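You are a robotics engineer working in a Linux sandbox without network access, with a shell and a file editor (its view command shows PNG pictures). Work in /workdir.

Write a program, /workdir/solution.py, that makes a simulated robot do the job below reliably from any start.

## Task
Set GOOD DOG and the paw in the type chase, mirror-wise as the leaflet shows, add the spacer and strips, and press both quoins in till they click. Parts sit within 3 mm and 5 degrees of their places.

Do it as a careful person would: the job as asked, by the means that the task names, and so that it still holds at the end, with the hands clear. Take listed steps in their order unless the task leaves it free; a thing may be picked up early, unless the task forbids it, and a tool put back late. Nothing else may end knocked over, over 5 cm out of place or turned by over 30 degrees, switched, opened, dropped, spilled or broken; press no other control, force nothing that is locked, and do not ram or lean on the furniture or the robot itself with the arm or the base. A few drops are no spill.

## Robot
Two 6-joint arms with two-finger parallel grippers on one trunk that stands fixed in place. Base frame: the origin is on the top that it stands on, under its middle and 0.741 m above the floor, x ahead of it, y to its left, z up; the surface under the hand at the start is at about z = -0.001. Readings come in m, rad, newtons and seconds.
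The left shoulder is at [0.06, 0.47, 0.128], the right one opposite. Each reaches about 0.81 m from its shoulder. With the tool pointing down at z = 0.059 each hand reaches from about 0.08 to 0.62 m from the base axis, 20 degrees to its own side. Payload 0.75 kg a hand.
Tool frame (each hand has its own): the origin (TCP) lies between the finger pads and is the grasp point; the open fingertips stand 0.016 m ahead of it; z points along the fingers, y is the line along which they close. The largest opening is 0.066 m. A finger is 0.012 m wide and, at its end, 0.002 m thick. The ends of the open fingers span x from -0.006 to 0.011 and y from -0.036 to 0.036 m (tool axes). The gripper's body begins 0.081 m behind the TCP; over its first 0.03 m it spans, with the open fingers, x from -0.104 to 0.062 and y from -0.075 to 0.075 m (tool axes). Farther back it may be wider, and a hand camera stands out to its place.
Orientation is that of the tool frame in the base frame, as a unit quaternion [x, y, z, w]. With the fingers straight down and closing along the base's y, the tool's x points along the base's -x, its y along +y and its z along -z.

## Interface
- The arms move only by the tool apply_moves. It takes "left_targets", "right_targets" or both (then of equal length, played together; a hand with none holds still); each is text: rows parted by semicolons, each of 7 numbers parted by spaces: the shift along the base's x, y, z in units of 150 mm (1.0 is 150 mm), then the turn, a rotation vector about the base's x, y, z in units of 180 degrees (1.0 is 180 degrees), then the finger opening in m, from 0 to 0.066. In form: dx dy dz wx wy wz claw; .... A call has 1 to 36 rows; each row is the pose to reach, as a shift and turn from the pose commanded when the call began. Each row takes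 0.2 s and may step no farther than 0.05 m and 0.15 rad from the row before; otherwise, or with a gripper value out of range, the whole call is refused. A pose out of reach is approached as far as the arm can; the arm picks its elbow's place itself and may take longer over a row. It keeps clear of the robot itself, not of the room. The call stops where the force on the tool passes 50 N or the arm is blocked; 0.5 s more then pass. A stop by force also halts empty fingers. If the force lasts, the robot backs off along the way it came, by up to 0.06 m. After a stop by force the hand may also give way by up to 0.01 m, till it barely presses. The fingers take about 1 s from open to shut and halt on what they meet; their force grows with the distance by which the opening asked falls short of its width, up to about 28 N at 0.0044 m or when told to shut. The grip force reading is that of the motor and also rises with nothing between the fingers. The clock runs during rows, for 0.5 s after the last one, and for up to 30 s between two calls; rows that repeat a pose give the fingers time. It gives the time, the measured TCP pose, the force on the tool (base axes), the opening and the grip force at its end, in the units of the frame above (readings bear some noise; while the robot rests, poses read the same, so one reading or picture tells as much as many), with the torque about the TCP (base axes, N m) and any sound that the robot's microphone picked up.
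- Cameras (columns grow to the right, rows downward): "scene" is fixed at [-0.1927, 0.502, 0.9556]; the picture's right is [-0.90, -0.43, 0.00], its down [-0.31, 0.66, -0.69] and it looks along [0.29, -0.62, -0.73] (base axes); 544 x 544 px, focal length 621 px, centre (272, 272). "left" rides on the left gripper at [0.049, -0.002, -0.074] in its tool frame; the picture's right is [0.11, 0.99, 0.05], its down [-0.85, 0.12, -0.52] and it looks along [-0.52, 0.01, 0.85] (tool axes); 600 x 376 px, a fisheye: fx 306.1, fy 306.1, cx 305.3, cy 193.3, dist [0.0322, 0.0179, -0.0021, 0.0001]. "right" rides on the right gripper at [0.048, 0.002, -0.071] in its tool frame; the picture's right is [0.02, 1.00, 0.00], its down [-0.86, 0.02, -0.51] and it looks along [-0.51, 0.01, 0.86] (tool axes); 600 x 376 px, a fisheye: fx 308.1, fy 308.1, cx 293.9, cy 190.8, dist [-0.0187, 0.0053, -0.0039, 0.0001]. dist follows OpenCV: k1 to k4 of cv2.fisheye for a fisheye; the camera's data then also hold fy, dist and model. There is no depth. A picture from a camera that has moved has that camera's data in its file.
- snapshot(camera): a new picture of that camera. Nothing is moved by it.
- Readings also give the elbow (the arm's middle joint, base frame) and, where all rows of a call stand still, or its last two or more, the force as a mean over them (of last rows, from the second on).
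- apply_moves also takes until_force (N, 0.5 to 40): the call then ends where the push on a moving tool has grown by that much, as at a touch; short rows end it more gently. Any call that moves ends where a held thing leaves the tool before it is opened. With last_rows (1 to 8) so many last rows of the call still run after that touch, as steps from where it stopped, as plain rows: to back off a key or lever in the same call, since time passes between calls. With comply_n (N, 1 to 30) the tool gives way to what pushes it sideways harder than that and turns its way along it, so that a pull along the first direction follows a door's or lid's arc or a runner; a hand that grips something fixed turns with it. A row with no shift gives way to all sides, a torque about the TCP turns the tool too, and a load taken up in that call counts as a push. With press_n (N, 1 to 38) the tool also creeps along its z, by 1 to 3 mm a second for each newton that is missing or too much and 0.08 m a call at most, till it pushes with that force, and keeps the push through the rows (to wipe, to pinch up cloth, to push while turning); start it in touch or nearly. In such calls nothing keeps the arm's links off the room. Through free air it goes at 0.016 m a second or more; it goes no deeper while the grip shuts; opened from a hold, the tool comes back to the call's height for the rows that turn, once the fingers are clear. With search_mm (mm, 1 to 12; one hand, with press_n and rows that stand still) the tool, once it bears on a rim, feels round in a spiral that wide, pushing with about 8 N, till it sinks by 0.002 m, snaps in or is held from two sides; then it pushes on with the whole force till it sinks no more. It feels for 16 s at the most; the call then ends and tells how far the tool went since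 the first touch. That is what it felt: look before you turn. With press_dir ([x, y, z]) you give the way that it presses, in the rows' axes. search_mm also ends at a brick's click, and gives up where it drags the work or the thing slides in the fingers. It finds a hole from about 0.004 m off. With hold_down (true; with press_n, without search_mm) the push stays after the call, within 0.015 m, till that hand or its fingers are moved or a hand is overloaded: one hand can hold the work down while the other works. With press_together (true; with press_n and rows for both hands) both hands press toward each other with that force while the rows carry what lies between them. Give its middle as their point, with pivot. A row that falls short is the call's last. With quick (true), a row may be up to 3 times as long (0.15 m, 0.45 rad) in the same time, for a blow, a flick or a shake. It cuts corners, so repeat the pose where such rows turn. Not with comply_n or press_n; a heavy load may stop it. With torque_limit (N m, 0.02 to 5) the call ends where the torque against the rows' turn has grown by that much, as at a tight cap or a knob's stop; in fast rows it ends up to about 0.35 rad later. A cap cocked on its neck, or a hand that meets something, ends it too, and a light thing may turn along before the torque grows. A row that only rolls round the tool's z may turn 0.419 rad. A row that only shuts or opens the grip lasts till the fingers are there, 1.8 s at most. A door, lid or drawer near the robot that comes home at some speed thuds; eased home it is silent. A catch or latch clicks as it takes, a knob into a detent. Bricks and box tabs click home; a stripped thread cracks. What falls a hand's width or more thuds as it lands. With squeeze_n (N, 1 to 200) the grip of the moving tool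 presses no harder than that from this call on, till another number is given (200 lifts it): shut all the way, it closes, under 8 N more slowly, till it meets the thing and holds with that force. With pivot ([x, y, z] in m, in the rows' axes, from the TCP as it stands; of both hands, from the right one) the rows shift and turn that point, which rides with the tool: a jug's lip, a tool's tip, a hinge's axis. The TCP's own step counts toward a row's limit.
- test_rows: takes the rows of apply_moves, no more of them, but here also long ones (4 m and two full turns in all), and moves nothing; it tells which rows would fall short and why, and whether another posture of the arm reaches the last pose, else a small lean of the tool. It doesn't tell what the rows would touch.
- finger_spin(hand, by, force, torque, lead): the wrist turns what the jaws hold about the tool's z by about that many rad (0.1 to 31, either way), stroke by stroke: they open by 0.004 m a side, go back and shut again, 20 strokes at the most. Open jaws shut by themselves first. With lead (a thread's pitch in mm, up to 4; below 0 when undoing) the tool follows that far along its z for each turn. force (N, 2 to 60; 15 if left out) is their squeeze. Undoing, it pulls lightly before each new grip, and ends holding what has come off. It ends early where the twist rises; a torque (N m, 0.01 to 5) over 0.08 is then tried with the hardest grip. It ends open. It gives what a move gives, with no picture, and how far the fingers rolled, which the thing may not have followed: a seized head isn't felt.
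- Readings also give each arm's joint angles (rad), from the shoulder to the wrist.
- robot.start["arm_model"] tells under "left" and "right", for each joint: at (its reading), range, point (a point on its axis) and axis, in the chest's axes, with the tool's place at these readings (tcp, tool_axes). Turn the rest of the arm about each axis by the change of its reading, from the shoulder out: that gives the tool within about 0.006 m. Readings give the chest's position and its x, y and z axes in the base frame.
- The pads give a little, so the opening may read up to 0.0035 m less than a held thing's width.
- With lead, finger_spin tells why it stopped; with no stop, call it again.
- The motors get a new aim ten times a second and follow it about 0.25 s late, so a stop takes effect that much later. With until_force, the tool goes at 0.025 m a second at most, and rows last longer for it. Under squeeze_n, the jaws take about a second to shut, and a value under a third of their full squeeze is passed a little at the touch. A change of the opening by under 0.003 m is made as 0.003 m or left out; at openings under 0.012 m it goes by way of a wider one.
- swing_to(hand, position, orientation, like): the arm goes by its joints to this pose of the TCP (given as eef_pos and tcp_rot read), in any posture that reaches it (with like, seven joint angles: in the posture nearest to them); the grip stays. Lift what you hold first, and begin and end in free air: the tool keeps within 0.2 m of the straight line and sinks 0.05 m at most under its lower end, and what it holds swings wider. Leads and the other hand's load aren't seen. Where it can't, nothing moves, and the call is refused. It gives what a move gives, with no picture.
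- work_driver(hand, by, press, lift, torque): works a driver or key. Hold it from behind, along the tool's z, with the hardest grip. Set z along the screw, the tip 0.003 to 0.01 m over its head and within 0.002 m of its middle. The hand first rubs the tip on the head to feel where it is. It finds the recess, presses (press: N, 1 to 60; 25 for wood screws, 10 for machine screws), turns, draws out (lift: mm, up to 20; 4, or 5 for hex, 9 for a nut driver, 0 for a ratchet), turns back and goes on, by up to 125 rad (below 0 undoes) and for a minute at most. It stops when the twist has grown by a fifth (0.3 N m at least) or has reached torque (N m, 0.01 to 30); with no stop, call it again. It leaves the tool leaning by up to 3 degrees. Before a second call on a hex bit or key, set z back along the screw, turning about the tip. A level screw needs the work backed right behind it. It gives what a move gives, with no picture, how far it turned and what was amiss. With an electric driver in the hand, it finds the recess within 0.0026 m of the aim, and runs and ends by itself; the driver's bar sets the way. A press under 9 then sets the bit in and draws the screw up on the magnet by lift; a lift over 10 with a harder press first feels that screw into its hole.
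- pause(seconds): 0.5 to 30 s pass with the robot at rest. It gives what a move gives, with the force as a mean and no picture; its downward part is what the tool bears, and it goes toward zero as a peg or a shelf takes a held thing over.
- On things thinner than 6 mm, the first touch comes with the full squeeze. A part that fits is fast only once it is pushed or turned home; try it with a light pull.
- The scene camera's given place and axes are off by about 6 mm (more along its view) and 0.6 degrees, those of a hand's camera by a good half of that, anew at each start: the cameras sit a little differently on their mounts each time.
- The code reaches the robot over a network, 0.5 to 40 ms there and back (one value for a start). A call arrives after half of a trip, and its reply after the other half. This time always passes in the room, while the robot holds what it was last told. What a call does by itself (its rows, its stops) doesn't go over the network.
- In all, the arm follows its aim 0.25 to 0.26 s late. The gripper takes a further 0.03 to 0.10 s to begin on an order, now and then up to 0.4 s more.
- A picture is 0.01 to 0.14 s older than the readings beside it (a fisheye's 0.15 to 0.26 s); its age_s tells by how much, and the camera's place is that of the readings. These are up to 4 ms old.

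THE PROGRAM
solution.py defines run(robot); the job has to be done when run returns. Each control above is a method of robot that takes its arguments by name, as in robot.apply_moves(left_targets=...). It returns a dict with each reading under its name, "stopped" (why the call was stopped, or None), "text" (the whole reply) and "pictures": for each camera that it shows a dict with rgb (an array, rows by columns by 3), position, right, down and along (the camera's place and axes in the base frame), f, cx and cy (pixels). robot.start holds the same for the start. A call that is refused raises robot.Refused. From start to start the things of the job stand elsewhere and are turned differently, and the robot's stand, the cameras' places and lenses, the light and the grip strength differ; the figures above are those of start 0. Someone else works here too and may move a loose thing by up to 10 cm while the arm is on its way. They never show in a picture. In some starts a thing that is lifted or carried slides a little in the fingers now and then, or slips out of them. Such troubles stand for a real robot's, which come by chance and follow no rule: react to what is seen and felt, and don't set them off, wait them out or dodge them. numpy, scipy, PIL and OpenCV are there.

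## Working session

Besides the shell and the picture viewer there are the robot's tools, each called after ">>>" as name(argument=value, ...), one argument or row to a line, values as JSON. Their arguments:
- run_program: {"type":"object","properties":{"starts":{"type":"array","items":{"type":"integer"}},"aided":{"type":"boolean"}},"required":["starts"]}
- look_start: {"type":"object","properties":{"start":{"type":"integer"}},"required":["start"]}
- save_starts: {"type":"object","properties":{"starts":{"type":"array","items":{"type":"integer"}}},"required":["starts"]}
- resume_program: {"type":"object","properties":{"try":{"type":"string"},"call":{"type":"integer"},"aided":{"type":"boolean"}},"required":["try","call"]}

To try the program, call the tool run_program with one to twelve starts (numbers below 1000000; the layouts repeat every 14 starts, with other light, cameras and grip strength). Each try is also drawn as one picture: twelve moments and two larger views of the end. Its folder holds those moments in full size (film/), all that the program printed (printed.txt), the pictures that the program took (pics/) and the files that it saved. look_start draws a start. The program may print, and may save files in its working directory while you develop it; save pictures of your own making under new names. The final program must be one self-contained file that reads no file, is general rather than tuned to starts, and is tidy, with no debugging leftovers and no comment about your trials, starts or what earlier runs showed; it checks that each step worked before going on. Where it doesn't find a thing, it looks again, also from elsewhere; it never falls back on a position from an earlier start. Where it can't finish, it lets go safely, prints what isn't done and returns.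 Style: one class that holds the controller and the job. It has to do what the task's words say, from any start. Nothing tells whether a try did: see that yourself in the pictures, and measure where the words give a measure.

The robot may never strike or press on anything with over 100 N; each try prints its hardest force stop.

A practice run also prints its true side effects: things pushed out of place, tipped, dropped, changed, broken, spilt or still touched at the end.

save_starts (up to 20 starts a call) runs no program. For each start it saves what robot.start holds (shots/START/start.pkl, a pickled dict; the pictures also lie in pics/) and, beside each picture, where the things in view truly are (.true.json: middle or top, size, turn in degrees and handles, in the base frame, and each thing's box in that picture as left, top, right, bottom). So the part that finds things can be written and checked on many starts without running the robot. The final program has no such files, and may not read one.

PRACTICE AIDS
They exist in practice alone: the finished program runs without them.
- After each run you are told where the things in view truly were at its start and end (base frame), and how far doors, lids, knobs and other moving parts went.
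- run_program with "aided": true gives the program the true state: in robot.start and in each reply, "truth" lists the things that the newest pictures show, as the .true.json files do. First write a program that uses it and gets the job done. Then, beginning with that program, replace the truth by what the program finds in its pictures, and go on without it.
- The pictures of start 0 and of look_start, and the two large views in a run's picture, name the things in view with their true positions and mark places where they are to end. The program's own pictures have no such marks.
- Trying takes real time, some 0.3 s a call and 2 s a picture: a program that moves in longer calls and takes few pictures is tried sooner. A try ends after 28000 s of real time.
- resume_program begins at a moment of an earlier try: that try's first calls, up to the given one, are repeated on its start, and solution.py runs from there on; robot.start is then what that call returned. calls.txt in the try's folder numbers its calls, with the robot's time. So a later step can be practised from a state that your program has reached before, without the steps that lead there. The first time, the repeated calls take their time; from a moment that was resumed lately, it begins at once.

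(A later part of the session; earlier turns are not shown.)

View /workdir/v/a.png

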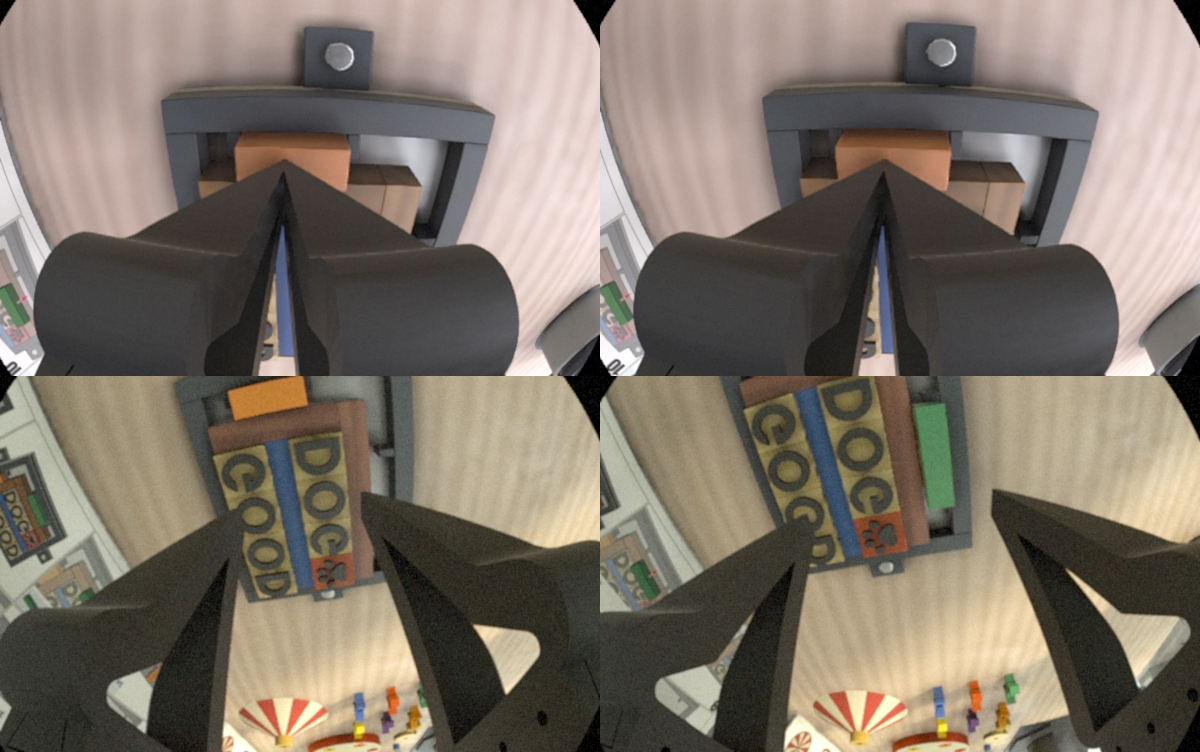

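```bash
cd /workdir/dev; ls; wc -l src/*; cat src/a_head.py src/b_geo.py src/c_move.py
```

```text
ba.pkl
ba.py
ba2.pkl
ba2.py
base0.py
build.py
cam.py
det.pkl
fing.py
g.py
hook.py
kin.py
leaf.py
off.py
res.py
sol.py
src
st.py
t.py
t2.py
t3.py
trk.py
truth.pkl
x1.py
x2.py
x3.py
   63 src/a_head.py
  152 src/b_geo.py
  103 src/c_move.py
  164 src/d_cam.py
  116 src/e_calib.py
   59 src/f_parts.py
  125 src/g_find.py
   62 src/h_survey.py
   84 src/i_plan.py
  135 src/j_job.py
 1063 total
"""Sets GOOD DOG and the paw in the type chase and locks the forme with its two quoins.

The right arm does the job and is guided by its own camera. Lengths are in mm, angles in rad,
poses are 4 x 4 matrices. The hand's frame is the tool frame moved to between the fingertips.
The chase's frame lies in the middle of its bed: x to the right and y to the top, as on the
leaflet. A part's frame lies in the middle of its body. The kit's measures are nominal; how
much larger or smaller this kit is, is measured.
"""
from itertools import product
from types import SimpleNamespace as Record

import cv2
import numpy as np
from scipy.ndimage import gaussian_filter1d
from scipy.optimize import least_squares
from scipy.spatial.transform import Rotation

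X, Y, Z = np.eye(3)

# The arm: how far its joints sag under load, how far they trail by friction without and per load,
# and how far the robot's flank stands out beyond the shoulder.
SAG = np.array([0, 0.014, 0.009, 0.003, 0.006, 0])
PLAY = np.array([0.0025, 0.0025, 0.0035, 0.002, 0.003, 0.002]), np.array([0, 0.009, 0.003, 0, 0, 0])
FLANK = 80.0

# The hand, and points round its body.
OPEN = 66.0
TIP = np.array([3.0, 0.0, 15.8])
DOWN = np.diag([-1.0, 1.0, -1.0, 1.0])
HULL = np.array([(x, side * y, -97) for x, y in ((-104, 35), (-40, 75), (40, 75), (72, 30)) for side in (-1, 0, 1)])

# The chase: half its inner size, its walls, and the ribs that guide the quoins.
HALF_X, HALF_Y = 64.0, 46.85
WALL, WALL_TOP, BED = 11.7, 11.4, 6.5
RIB_WIDTH, RIB_LENGTH = 4.2, 9.0
FOOT_RIBS, SIDE_RIBS = (-41.55, 17.97), (-5.32, 33.9)

# The parts: their sizes, how far a sign stands out of its block, the quoins' taper, hue and saturation.
SIZES = {"D": (22, 26, 22), "O": (26, 26, 22), "G": (24, 26, 22), "paw": (26, 26, 22),
         "spacer": (98, 12, 17), "short strip": (64, 14, 17), "long strip": (112, 14, 17),
         "short quoin": (34, 14, 22), "long quoin": (54, 14, 22)}
TYPE = ("D", "O", "G", "paw")
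RELIEF = 1.2
TAPER = (2.5, 6.0)
TAN, BROWN = ((10, 65), (0.15, 0.7)), ((-10, 45), (0.3, 0.8))
COLOURS = {"D": TAN, "O": TAN, "G": TAN, "paw": ((-30, 32), (0.3, 1)),
           "spacer": ((195, 250), (0.35, 1)), "short strip": BROWN, "long strip": BROWN,
           "short quoin": ((0, 45), (0.55, 1)), "long quoin": ((90, 165), (0.2, 1))}

# The forme in the leaflet's order: each part's middle from the chase's top left corner, and its turn.
FORME = (("D", 11, -13, 0), ("O", 35, -13, 0), ("O", 61, -13, 0), ("G", 86, -13, 0), ("spacer", 49, -32, 0),
         ("paw", 13, -51, 0), ("G", 38, -51, 0), ("O", 63, -51, 0), ("D", 87, -51, 0),
         ("short strip", 105, -32, -90), ("long strip", 56, -71, 0),
         ("short quoin", 120.5, -32.55, -90), ("long quoin", 52.2, -86.2, 0))

# The table: the spots from which it is searched, and how far the leaflet leans back.
SEARCH_SPOTS = (*product((110, 220, 330, 440), (-390, -210, -30)), (20, -220), (220, 100))
LEAFLET_LEAN = np.radians(27)

# How high parts are carried, and the room left round one as it is set down.
CARRY, MARGIN = 38.0, 2.5


class Typesetter:
    """The controller and the job."""

    def __init__(self, robot):
        self.robot = robot
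        self.reply = robot.start
        arm = robot.start["arm_model"]["right"]
        points = 1000 * (np.array(arm["point"] + [arm["tcp"]]) + robot.start["chest position"])
        self.shoulder = points[1]
        upper, fore, hand = np.diff(points[[1, 3, 5, 7]], axis=0)
        self.links = np.linalg.norm([upper, fore, hand], axis=1)
        outward = np.array([np.cos(arm["at"][0]), np.sin(arm["at"][0]), 0])
        self.crank = np.arctan2(upper @ outward, upper[2]) - arm["at"][1]
        self.limits = np.array(arm["range"])[[0, 1, 3, 4, 5, 6]].T

        # What the arm was last told, how much more each joint sags and trails, and the way it last went.
        self.command = self.frame(self.forward(self.joints - SAG * self.load(self.joints))[:3, 3]) @ DOWN
        self.droop, self.trail = np.zeros(6), np.zeros(6)
        self.heading = np.zeros(6)
        self.opening = OPEN

        # Joint offsets (5), flex (4), flange (6), the chase's place and turn (4), the kit's scale.
        self.calibration = np.r_[np.zeros(19), 1.0]
        self.bracket = np.linalg.inv(self.reading()) @ self.camera_reading(robot.start["pictures"]["right"])
        self.mount = self.frame(-TIP) @ self.bracket
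        self.sightings = []
        self.chase = None
        self.chase_shape = self.make_chase()
        self.shapes = {kind: self.make_part(kind) for kind in SIZES}
        self.white = np.ones(3)
        self.leaflet = None
        self.loose = []
        self.slots = []

    # ------------------------------------------------------------------ poses

    @staticmethod
    def frame(shift=(0, 0, 0), turn=(0, 0, 0)):
        """The pose (or poses) with this shift and rotation vector."""
        shift, turn = np.broadcast_arrays(np.asarray(shift, float), np.asarray(turn, float))
        pose = np.zeros(shift.shape[:-1] + (4, 4))
        pose[..., :3, :3] = Rotation.from_rotvec(turn.copy()).as_matrix()
        pose[..., :3, 3] = shift
        pose[..., 3, 3] = 1
        return pose

    @staticmethod
    def difference(a, b):
        """Shift and rotation vector from pose a to pose b, in a's axes."""
        step = np.linalg.inv(a) @ b
        return np.concatenate([step[..., :3, 3], Rotation.from_matrix(step[..., :3, :3]).as_rotvec()], -1)

    @staticmethod
    def apply(pose, points):
        return np.asarray(points) @ pose[:3, :3].T + pose[:3, 3]

    @staticmethod
    def yaw_of(pose):
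        return np.arctan2(pose[1, 0], pose[0, 0])

    # ------------------------------------------------------------------ the arm

    def reading(self):
        """The tool's pose as the motors tell it."""
        return self.frame(1000 * np.array(self.reply["right_eef_pos"]),
                          Rotation.from_quat(self.reply["right_tcp_rot"]).as_rotvec())

    def forward(self, joints):
        """The tool's pose at these joint angles."""
        waist, lift, elbow = np.moveaxis(joints[..., :3], -1, 0)
        upper = Rotation.from_euler("ZY", np.stack([waist, lift + self.crank], -1))
        fore = Rotation.from_euler("ZY", np.stack([waist, lift + elbow], -1))
        tool = fore * Rotation.from_euler("ZYZ", joints[..., 3:])
        place = self.shoulder + sum(turn.apply(Z * link) for turn, link in zip((upper, fore, tool), self.links))
        return self.frame(place, tool.as_rotvec())

    def inverse(self, pose):
        """The joint angles for a tool pose; the arm is stretched toward one that is too far."""
        upper, fore, hand = self.links
        x, y, z = np.moveaxis(pose[..., :3, 3] - hand * pose[..., :3, 2] - self.shoulder, -1, 0)
        span = np.sqrt(x * x + y * y + z * z)
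        slope = np.arctan2(np.hypot(x, y), z)
        rise = np.arccos(np.clip((upper ** 2 + span ** 2 - fore ** 2) / (2 * upper * span), -1, 1))
        fall = np.arccos(np.clip((fore ** 2 + span ** 2 - upper ** 2) / (2 * fore * span), -1, 1))
        waist, lift = np.arctan2(y, x), slope - rise - self.crank
        forearm = Rotation.from_euler("ZY", np.stack([waist, slope + fall], -1))
        wrist = (forearm.inv() * Rotation.from_matrix(pose[..., :3, :3])).as_euler("ZYZ")
        return np.concatenate([np.stack([waist, lift, slope + fall - lift], -1), wrist], -1)

    def load(self, joints):
        """How much of the arm's weight bears on each joint."""
        lift, elbow, roll, pitch = np.moveaxis(joints[..., 1:5], -1, 0)
        fore = np.sin(lift + elbow)
        hand = fore * np.cos(pitch) * np.cos(roll) + np.cos(lift + elbow) * np.sin(pitch)
        twist = -fore * np.sin(pitch) * np.sin(roll)
        return np.stack([0 * lift, np.sin(lift + self.crank) + 0.7 * fore, fore, twist, hand, 0 * lift], -1)

    def joint_errors(self, joints, calibration):
        """How far the joints truly are from their readings: an offset, and a flex under weight."""
        return np.r_[0, calibration[:5]] + np.r_[0, calibration[5:9], 0] * self.load(joints)

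    def hand_at(self, joints, calibration=None):
        """Where the hand truly is at these joint readings."""
        calibration = self.calibration if calibration is None else calibration
        flange = self.frame(TIP + calibration[9:12], calibration[12:15])
        return self.forward(joints + self.joint_errors(joints, calibration)) @ flange

    def joints_for(self, hand):
        """The joint readings at which the hand truly has this pose."""
        flange = self.frame(TIP + self.calibration[9:12], self.calibration[12:15])
        true = self.inverse(hand @ np.linalg.inv(flange))
        return true - self.joint_errors(true - self.joint_errors(true, self.calibration), self.calibration)

    def clearance(self, hand):
        """How far the arm keeps from the room and from itself at hand poses; far below 0 if out of reach.

        The elbow and the hand stay inside the robot's own flank, as a wall may stand close beside it.
        """
        joints = self.joints_for(hand)
        wrist = hand[..., :3, 3] - (self.links[2] + TIP[2]) * hand[..., :3, 2] - self.shoulder
        inside = ((joints > self.limits[0] + 0.08) & (joints < self.limits[1] - 0.08)).all(-1)
        inside &= (joints[..., 2] > 0.25) & (joints[..., 4] > 0.3)
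        inside &= np.linalg.norm(wrist, axis=-1) < self.links[:2].sum() - 15
        elbow = self.links[0] * np.sin(joints[..., 1] + self.crank) * np.sin(joints[..., 0])
        body = hand[..., None, :3, 3] + HULL @ np.swapaxes(hand[..., :3, :3], -1, -2)
        gaps = [body[..., 2] - self.table - 5, body[..., 1] - self.shoulder[1] + FLANK,
                np.linalg.norm((body - self.shoulder)[..., :2], axis=-1) - 65,
                np.linalg.norm(body[..., :2], axis=-1) - 40]
        if self.leaflet is not None:
            gaps.append((self.leaflet[:3, 3] - body) @ self.leaflet[:3, 0])
        return np.where(inside, np.minimum(np.min(gaps, axis=(0, -1)), elbow + FLANK - 50), -200)

    @property
    def joints(self):
        return self.inverse(self.reading())

    @property
    def hand(self):
        return self.hand_at(self.joints)

    @property
    def width(self):
        return 1000 * self.reply["right_width"]

    @property
    def scale(self):
        return self.calibration[19]

    @property
    def table(self):
        return self.calibration[17] - BED * self.scale

    # ------------------------------------------------------------------ moving

    def line(self, start, goal, step):
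        """Hand poses from start (left out) to goal, at most `step` apart and slowing down at the end."""
        turn = goal[:3, :3] @ start[:3, :3].T
        swing = np.arctan2(turn[1, 0] - turn[0, 1], turn[0, 0] + turn[1, 1])
        change = self.joints_for(goal) - self.joints_for(start)
        swing += 2 * np.pi * round((change[0] - change[5] - swing) / (2 * np.pi))
        lean = (Rotation.from_rotvec(-swing * Z) * Rotation.from_matrix(turn)).as_rotvec()
        shift = goal[:3, 3] - start[:3, 3]
        count = int(max(np.linalg.norm(shift) / step, np.hypot(swing, np.linalg.norm(lean)) / 0.11)) + 1
        share = np.r_[1:count, count - 0.45, count - 0.12, count][:, None] / count
        poses = self.frame(turn=share * swing * Z) @ self.frame(turn=share * lean) @ start
        poses[:, :3, 3] = start[:3, 3] + share * shift
        return poses

    def path(self, goals, step):
        return np.vstack([self.line(a, b, step) for a, b in zip((self.hand, *goals), goals)])

    def send(self, commands, **options):
        """Plays tool commands; tells whether they ran to their end."""
        for begin in range(0, len(commands), 24):
            rows = []
            for command in commands[begin:begin + 24]:
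                turn = Rotation.from_matrix(command[:3, :3] @ self.command[:3, :3].T).as_rotvec()
                row = *(command[:3, 3] - self.command[:3, 3]) / 150, *turn / np.pi, self.opening / 1000
                rows.append(" ".join(f"{value:.7f}" for value in row))
            self.reply = self.robot.apply_moves(right_targets=";".join(rows), **options)
            self.command = command
            if self.reply["stopped"] or "out of reach" in self.reply["text"]:
                self.command, self.heading = self.reading(), np.zeros(6)
                return False
        return True

    def move(self, *goals, step=25.0, free=True):
        """Moves the hand straight through the goals, making up for sag and friction.

        Where the move ends in free air, it learns how far the joints rest off their aims.
        """
        aims = self.joints_for(self.path(goals, step))
        before, commands = self.joints, [self.command]
        moved = np.zeros(6, bool)
        for aim in aims:
            moving = abs(aim - before) > 0.001
            self.heading = np.where(moving, np.sign(aim - before), self.heading)
            before, moved, load = np.where(moving, aim, before), moved | moving, self.load(aim)
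            lead = (PLAY[0] + PLAY[1] * abs(load) + self.trail) * self.heading
            command = self.forward(aim - SAG * load - self.droop + lead * np.where(moved, 1, 0.5))
            stride = self.difference(commands[-1], command)
            pieces = int(max(np.linalg.norm(stride[:3]) / (1.5 * step), np.linalg.norm(stride[3:]) / 0.125)) + 1
            share = np.arange(1, pieces + 1)[:, None] / pieces
            commands += list(commands[-1] @ self.frame(share * stride[:3], share * stride[3:]))
        done = self.send(commands[1:] + commands[-1:])
        if done and free:
            miss = np.clip(self.joints - aims[-1], -0.008, 0.008) * moved
            self.droop = np.clip(self.droop + 0.25 * miss, -0.03, 0.03)
            self.trail = np.clip(self.trail - 0.15 * miss * self.heading, -0.004, 0.004)
        return done

    def settle(self, goal, within=0.8):
        """Moves to a goal close by, and corrects the hand's place till it is there."""
        for step in (6, 2, 2, 2):
            self.move(goal, step=step)
            if np.linalg.norm((self.hand - goal)[:3, 3] * [1, 1, 0.7]) < within:
                break

    def travel(self, goal, step=25.0, height=None):
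        """Goes to a goal with the fingertips at a safe height; by the middle of the table if need be."""
        ends = [self.hand, goal]
        height = self.table + 50 if height is None else height
        lifted = [self.raised(pose, max(0, height - pose[2, 3])) for pose in ends]
        middle = self.shoulder * (1, 1, 0) + (190, 270, min(pose[2, 3] for pose in lifted))
        hubs = [self.frame(middle, Z * (0.96 - self.joints_for(pose)[0])) @ self.frame(-pose[:3, 3]) @ pose
                for pose in ends]
        first = lifted[:1] if height > ends[0][2, 3] + 3 else []
        last = [lifted[1], goal] if height > goal[2, 3] + 3 else [goal]
        routes = [first + between + last for between in ([], hubs[:1], hubs[1:], hubs)]
        enough = min(5, self.clearance(np.array(ends)).min() - 2)
        route = max(routes, key=lambda goals: min(enough, self.clearance(self.path(goals, step)).min()))
        return self.move(*route, step=step)

    def grip(self, opening):
        self.opening = float(np.clip(opening, 0, OPEN))
        self.send([self.command] * 3)

    def raised(self, pose, by):
        return self.frame(by * Z) @ pose

    def upright(self, place, yaw):
        """The hand pointing down at a place, its camera looking along yaw."""
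        return self.frame(place, Z * yaw) @ DOWN

    def park_left_arm(self):
        """Takes the idle hand to its own side if it hangs over the work."""
        for _ in range(3):
            place = np.array(self.reply["left_eef_pos"])
            if place[1] > 0.35:
                return
            shifts = np.linspace(0 * place, (0.33, 0.42, 0.33) - place, 21)[1:] / 0.15
            rows = [f"{x:.5f} {y:.5f} {z:.5f} 0 0 0 {OPEN / 1000}" for x, y, z in shifts]
            self.reply = self.robot.apply_moves(left_targets=";".join(rows))
        raise RuntimeError("the left hand could not be moved out of the way")
```

```bash
cd /workdir/dev; cat src/d_cam.py src/e_calib.py
```

```text
    # ------------------------------------------------------------------ the camera

    def camera_reading(self, picture):
        axes = np.transpose([picture["right"], picture["down"], picture["along"]])
        return self.frame(1000 * np.array(picture["position"]), Rotation.from_matrix(axes).as_rotvec())

    def look(self):
        """Takes a picture with the hand's camera."""
        picture = self.robot.snapshot(camera="right")["pictures"]["right"]
        joints = self.inverse(self.camera_reading(picture) @ np.linalg.inv(self.bracket))
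        return Record(image=np.asarray(picture["rgb"], np.float32), joints=joints, width=self.width,
                      clear=self.clear_of_fingers(self.width))

    def eye(self, view):
        """The camera's true pose for a view."""
        return self.hand_at(view.joints) @ self.mount

    def project(self, points):
        """Pixels of points given in the camera's frame."""
        lens = self.robot.start["pictures"]["right"]
        radius = np.maximum(np.hypot(points[..., 0], points[..., 1]), 1e-9)
        angle = np.arctan2(radius, points[..., 2])
        bent = angle * np.polyval([*lens["dist"][::-1], 1], np.minimum(angle, 1.4) ** 2) / radius
        return points[..., :2] * bent[..., None] * (lens["f"], lens["fy"]) + (lens["cx"], lens["cy"])

    @staticmethod
    def sample(image, pixels, border=cv2.BORDER_REPLICATE):
        flat = pixels.reshape(-1, pixels.shape[-2], 2).astype(np.float32)
        values = cv2.remap(image, flat, None, cv2.INTER_LINEAR, borderMode=border)
        return values.reshape(pixels.shape[:-1] + image.shape[2:])

    def in_sight(self, view, pixels):
        return self.sample(view.clear, pixels, cv2.BORDER_CONSTANT) > 0.99

    @staticmethod
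    def finger_corners(width, side, rise):
        """Corners of a finger's section `rise` above its tip: near inner, far inner, near outer."""
        inner, outer = width / 2 + 0.093 * rise, width / 2 + 1.5 + 0.443 * rise
        near, far = 5 + 0.196 * rise, -5 - 0.349 * rise
        return np.array([(near, side * inner, -rise), (far, side * inner, -rise), (near, side * outer, -rise)])

    def clear_of_fingers(self, width):
        """The part of the picture that the fingers leave free."""
        covered = np.zeros(np.shape(self.robot.start["pictures"]["right"]["rgb"])[:2], np.uint8)
        for side, rise in product((-1, 1), range(0, 80, 8)):
            corners = np.vstack([self.finger_corners(width, side, rise + more) for more in (0, 8)])
            if rise >= 48:
                corners = np.vstack([corners, corners + (3, side * 25, 0)])
            pixels = self.project(self.apply(np.linalg.inv(self.mount), corners))
            cv2.fillConvexPoly(covered, cv2.convexHull(np.int32(pixels.round())), 1)
        clear = 1 - cv2.dilate(covered, np.ones((7, 7), np.uint8)).astype(np.float32)
        clear[:2] = clear[-2:] = clear[:, :12] = clear[:, -12:] = 0
        return clear

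    def viewpoint(self, spot, distance, yaw, lean=(0, 0, 0)):
        """The hand pose that shows a spot in the free part of the picture, ahead of the fingers."""
        lens = self.robot.start["pictures"]["right"]
        tip = self.apply(np.linalg.inv(self.mount), 5 * X)
        angle = 0.55 * np.arctan2(tip[1], tip[2]) - 0.45 * lens["cy"] / lens["fy"]
        ahead = self.apply(self.mount, distance * np.array([0, np.sin(angle), np.cos(angle)]))
        return self.frame(spot, lean) @ self.upright((0, 0, 0), yaw) @ self.frame(-ahead * (1, 0, 1))

    def plan_view(self, view, plane, half, pitch=1.0):
        """The picture laid onto a square of a plane (columns along its x), and what of that is in sight."""
        ticks = np.arange(-round(half / pitch), round(half / pitch) + 1) * pitch
        x, y = np.meshgrid(ticks, ticks)
        pixels = self.project(self.apply(np.linalg.inv(self.eye(view)) @ plane, np.stack([x, y, 0 * x], -1)))
        return self.sample(view.image, pixels), self.in_sight(view, pixels)

    # ------------------------------------------------------------------ fitting shapes to edges

    @staticmethod
    def pieces(start, end, face, other_face, length=5.0):
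        """An edge cut into pieces: each has its two ends and the normals of the faces that meet there."""
        ends = np.linspace(start, end, max(1, round(np.linalg.norm(np.subtract(end, start)) / length)) + 1)
        return [(a, b, face, other_face) for a, b in zip(ends[:-1], ends[1:])]

    def make_chase(self):
        x, y, rib = HALF_X, HALF_Y, RIB_WIDTH / 2
        ribs = [(at - rib, -y, at + rib, RIB_LENGTH - y) for at in FOOT_RIBS]
        ribs += [(x - RIB_LENGTH, at - rib, x, at + rib) for at in SIDE_RIBS]
        outer = (-x - WALL, -y - WALL, x + WALL, y + WALL)
        walls = [(*outer[:2], -x, outer[3]), (x, *outer[1:]), (*outer[:3], -y), (outer[0], y, *outer[2:])]
        edges = []
        for box, way in [(outer, 1), ((-x, -y, x, y), -1)] + [(box, 1) for box in ribs]:
            corners = np.array([(box[i], box[j], 0) for i, j in ((0, 1), (2, 1), (2, 3), (0, 3))])
            for a, b in zip(corners, np.roll(corners, -1, 0)):
                face = way * np.cross(b - a, Z) / np.linalg.norm(b - a)
                edges += self.pieces(a + WALL_TOP * Z, b + WALL_TOP * Z, face, Z)
                if box != outer:
                    edges += self.pieces(a, b, face, face)
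        boxes = [((*box[:2], -BED), (*box[2:], WALL_TOP)) for box in walls + ribs]
        return Record(edges=np.array(edges), boxes=np.array(boxes))

    def edge_candidates(self, view, pixels, reach, masked=True):
        """For each edge piece: its normal, and the offsets and strengths of sharp steps beside it."""
        along = pixels[:, -1] - pixels[:, 0]
        normal = along[:, ::-1] * (-1, 1) / (np.linalg.norm(along, axis=1, keepdims=True) + 1e-9)
        offsets = np.arange(-reach - 5, reach + 5.1, 0.5)
        comb = pixels[:, :, None] + normal[:, None, None] * offsets[:, None]
        profile = self.sample(view.image, comb).mean(1)
        fine, broad = (2 * gaussian_filter1d(profile, blur, axis=1, order=1, mode="nearest") for blur in (1.6, 6))
        sharp = np.maximum(((fine - broad) * fine).sum(2), 0) / (np.linalg.norm(fine, axis=2) + 1e-6)
        strength = sharp / np.sqrt(3 * gaussian_filter1d(profile.mean(2), 3, axis=1, mode="nearest") + 30)
        strength *= abs(offsets) <= reach
        if masked:
            strength *= self.in_sight(view, comb[:, 0]) & self.in_sight(view, comb[:, -1])
        left, middle, right = sharp[:, :-2], sharp[:, 1:-1], sharp[:, 2:]
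        peaks = np.where((middle > left) & (middle >= right), strength[:, 1:-1], 0)
        exact = offsets[1:-1] + np.clip(0.25 * (left - right) / np.minimum(left - 2 * middle + right, -1e-6), -1, 1)
        best = np.argsort(-peaks, axis=1)[:, :4]
        return normal, np.take_along_axis(exact, best, 1), np.take_along_axis(peaks, best, 1)

    def hidden(self, points, eye, solids):
        """Which points the solids (pairs of shape and pose) hide from the eye."""
        blocked = np.zeros(points.shape[:-1], bool)
        for shape, pose in solids:
            local = self.apply(np.linalg.inv(pose), points)[..., None, :]
            ray = self.apply(np.linalg.inv(pose), eye) - local + 1e-9
            low = (shape.boxes[:, 0] * self.scale + 0.2 - local) / ray
            high = (shape.boxes[:, 1] * self.scale - 0.2 - local) / ray
            blocked |= (np.maximum(np.minimum(low, high).max(-1), 0) < np.maximum(low, high).min(-1)).any(-1)
        return blocked

    def fit(self, view, shape, guess, spread, blurs=(3, 2, 1.3, 0.9), solids=()):
        """Fits a shape's pose to the picture's edges.

        `spread` tells how far it may be from the guess (shift and turn, in its own axes) and `blurs`
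        how many pixels an edge may be off, round by round. The result tells what share of the edges
        in sight was found (`support`), how many were in sight, and how sure the pose is.
        """
        eye = self.eye(view)
        to_camera = np.linalg.inv(eye)
        prior = np.diag(1 / np.square(spread))
        nudges = self.frame(0.01 * np.eye(6)[:, :3], 0.0001 * np.eye(6)[:, 3:])
        found = Record(pose=guess, support=0.0, count=0, share=0.0, sureness=np.zeros((6, 6)))
        for blur in blurs:
            pose = found.pose
            ends = shape.edges[:, :2] * self.scale
            sight = self.apply(np.linalg.inv(pose), eye[:3, 3]) - ends.mean(1)
            facing = np.einsum("nfk,nk->nf", shape.edges[:, 2:], sight).max(1) > 0.1 * np.linalg.norm(sight, axis=1)
            seen = facing & self.in_sight(view, self.project(self.apply(to_camera @ pose, ends))).all(1)
            seen &= ~self.hidden(self.apply(pose, ends), eye[:3, 3], [(shape, pose), *solids]).any(1)
            if seen.sum() < 6:
                return Record(pose=guess, support=0.0, count=0, share=0.0, sureness=np.zeros((6, 6)))
            points = ends[seen, :1] + np.linspace(0.08, 0.92, 7)[:, None] * (ends[seen, 1:] - ends[seen, :1])
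            pixels = self.project(self.apply(to_camera @ pose, points))
            normal, offsets, strength = self.edge_candidates(view, pixels, np.ceil(2.5 * blur + 1))
            trust = strength ** 2 / (strength ** 2 + (0.08 + 0.04 * blur) ** 2)
            for _ in range(4):
                moved = np.array([self.apply(to_camera @ each, points[:, 3]) for each in (pose, *(pose @ nudges))])
                across = ((self.project(moved) - pixels[:, 3]) * normal).sum(2)
                slope = (across[1:] - across[0]).T / np.repeat([0.01, 0.0001], 3)
                gaps = offsets - across[0][:, None]
                votes = trust * np.exp(-0.5 * (gaps / blur) ** 2)
                weight = 1 / (votes.sum(1) + 0.3) / blur ** 2
                sureness = slope.T @ (slope * (votes.sum(1) * weight)[:, None])
                pull = slope.T @ ((votes * gaps).sum(1) * weight) - prior @ self.difference(guess, pose)
                step = np.linalg.solve(sureness + prior, pull)
                pose = pose @ self.frame(step[:3], step[3:])
            found = Record(pose=pose, support=votes.max(1).mean(), count=seen.sum(),
                           share=seen.sum() / facing.sum(), sureness=sureness)
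        return found

    # ------------------------------------------------------------------ calibration

    def calibrate_mount(self, views):
        """Finds where the camera sits on the hand from the outline of the open fingers."""
        view = Record(image=np.percentile([each.image for each in views], 75, axis=0).astype(np.float32))
        edges = []
        for side in (-1, 1):
            tip, low, high = (self.finger_corners(views[0].width, side, rise) for rise in (0, 2, 25))
            edges += self.pieces(tip[0] - 1.5 * X, tip[1] + 1.5 * X, Z, Z, 2)
            edges += self.pieces(low[1], high[1], Z, Z, 4) + self.pieces(low[2], high[2], Z, Z, 4)
        ends = np.array(edges)[:, :2]
        points = ends[:, :1] + np.linspace(0, 1, 7)[:, None] * (ends[:, 1:] - ends[:, :1])
        for reach in (36, 24, 16, 8, 4, 3):
            to_camera = np.linalg.inv(self.mount)
            pixels = self.project(self.apply(to_camera, points))
            normal, offsets, _ = self.edge_candidates(view, pixels, reach, masked=False)

            def gaps(shift):
                moved = self.project(self.apply(to_camera, points[:, 3] - shift))
                return ((moved - pixels[:, 3]) * normal).sum(1) - offsets[:, 0]

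            solved = least_squares(gaps, np.zeros(3), loss="soft_l1", f_scale=reach / 10)
            self.mount = self.frame(solved.x) @ self.mount
        for each in views:
            each.clear = self.clear_of_fingers(each.width)
        return np.median(abs(solved.fun)) < 1

    def spot_chase(self, view, around):
        """Looks for the chase's dark frame anywhere near a point of the table."""
        pitch, half = 2.0, 280
        image, seen = self.plan_view(view, self.frame(around), half, pitch)
        shade = np.log(image.mean(2) + 5)
        shade[~seen] = np.median(shade[seen])
        x, y = np.meshgrid(*[np.arange(-55, 56) * pitch] * 2)
        matches = []
        for yaw, size in product(np.radians(np.arange(-180, 0, 4)), (0.9, 1.0, 1.1)):
            out = np.maximum(abs(x * np.cos(yaw) + y * np.sin(yaw)) / size - HALF_X,
                             abs(y * np.cos(yaw) - x * np.sin(yaw)) / size - HALF_Y)
            bands = [np.float32((out > low) & (out < low + WALL)) for low in (-WALL - 6, 0, WALL + 2)]
            bed, wall, table = (cv2.matchTemplate(shade, band / band.sum(), cv2.TM_CCORR) for band in bands)
            _, score, _, corner = cv2.minMaxLoc(np.minimum(bed, table) + 0.5 * (bed + table) - 2 * wall)
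            matches.append((score, yaw, size, corner))
        _, yaw, size, corner = max(matches)
        eye = self.eye(view)[:3, 3]
        place = around + (*((np.array(corner) + 55) * pitch - half), 0)
        place = eye + (place - eye) * self.scale / size - 0.7 * WALL_TOP * Z
        tilts = 0.07 * np.array([0 * X, X, -X, Y, -Y])
        fits = [self.fit(view, self.chase_shape, self.frame(place, tilt) @ self.frame(turn=Z * (yaw + flip)),
                         (20, 20, 30, 0.1, 0.1, 0.1), (6, 4, 3, 2, 2, 1.3, 0.9))
                for flip, tilt in product((0, np.pi), tilts)]
        return max(fits, key=lambda found: found.support)

    def note_sighting(self, view, found):
        """Keeps a sighting of the chase for the calibration."""
        doubt = np.linalg.inv(found.sureness + 1e-4 * np.eye(6)) + np.diag([0.2] * 3 + [0.002] * 3) ** 2
        seen = np.linalg.inv(self.eye(view)) @ found.pose
        seen[:3, 3] /= self.scale
        self.sightings.append((view.joints, seen, np.linalg.inv(np.linalg.cholesky(doubt))))

    def calibrate_arm(self):
        """Fits the arm's errors, the chase's place and the kit's scale to all sightings of the chase."""
        joints, seen, weights = map(np.array, zip(*self.sightings))
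        spread = np.array([0.03, 0.03, 0.08, 0.06, 0.06] + [0.012] * 4 + [1.0] * 3 + [0.006] * 3)

        def misfit(values):
            scaled = seen.copy()
            scaled[:, :3, 3] *= values[19]
            chase = self.frame(values[15:18], Z * values[18])
            gaps = self.difference(self.hand_at(joints, values) @ self.mount @ scaled, chase)
            return np.r_[np.einsum("nij,nj->ni", weights, gaps).ravel(), values[:15] / spread, (values[19] - 1) / 0.06]

        self.calibration = least_squares(misfit, self.calibration, loss="soft_l1", f_scale=2,
                                         x_scale=np.r_[spread, 10, 10, 10, 0.03, 0.03]).x
        self.chase = self.frame(self.calibration[15:18], Z * self.calibration[18])

    def find_chase(self):
        """Finds the chase and learns the arm's errors by viewing it from several sides."""
        views = []
        spots = np.array([(330, -170, 10), (250, -130, 10), (380, -100, 10)], float)
        for spot in spots:
            self.move(self.viewpoint(spot, 340, 0.3))
            views.append(self.look())
        if not self.calibrate_mount(views):
            raise RuntimeError("the fingers were not found in the hand camera's picture")
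        fits = [self.spot_chase(view, spot) for view, spot in zip(views, spots)]
        view, found = max(zip(views, fits), key=lambda pair: pair[1].support ** 2 * pair[1].count)
        if found.support < 0.4:
            raise RuntimeError("the chase was not found")
        self.calibration[15:19] = *found.pose[:3, 3], self.yaw_of(found.pose)
        self.note_sighting(view, found)
        self.calibrate_arm()
        stations = [(240, 0.0, (0, 0)), (190, -0.8, (0.3, 0)), (150, 0.0, (0, 0)), (180, 0.8, (0, -0.35)),
                    (150, 1.6, (0, 0)), (200, 2.3, (-0.25, 0)), (160, 3.1, (0, 0)), (260, 1.6, (0.2, 0))]
        for distance, yaw, lean in stations:
            self.move(self.viewpoint(self.chase[:3, 3], distance, yaw, (*lean, 0)))
            views.append(self.look())
            self.sight_chase(views[-1], (8, 6, 4, 3, 2, 1.3, 0.9))
        self.sightings = []
        for view in views:
            found = self.fit(view, self.chase_shape, self.chase, (5, 5, 5, 0.02, 0.02, 0.02))
            if found.support > 0.4:
                self.note_sighting(view, found)
        if len(self.sightings) < 6:
            raise RuntimeError("the chase was not seen well enough to guide the arm")
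        self.calibrate_arm()
        return views

    def sight_chase(self, view, blurs):
        fits = [self.fit(view, self.chase_shape, self.chase, (10, 10, 10, 0.02, 0.02, 0.05), blurs[skip:])
                for skip in (0, 3)]
        found = max(fits, key=lambda each: each.support)
        if found.support > 0.4:
            self.note_sighting(view, found)
            self.calibrate_arm()
        return found
```

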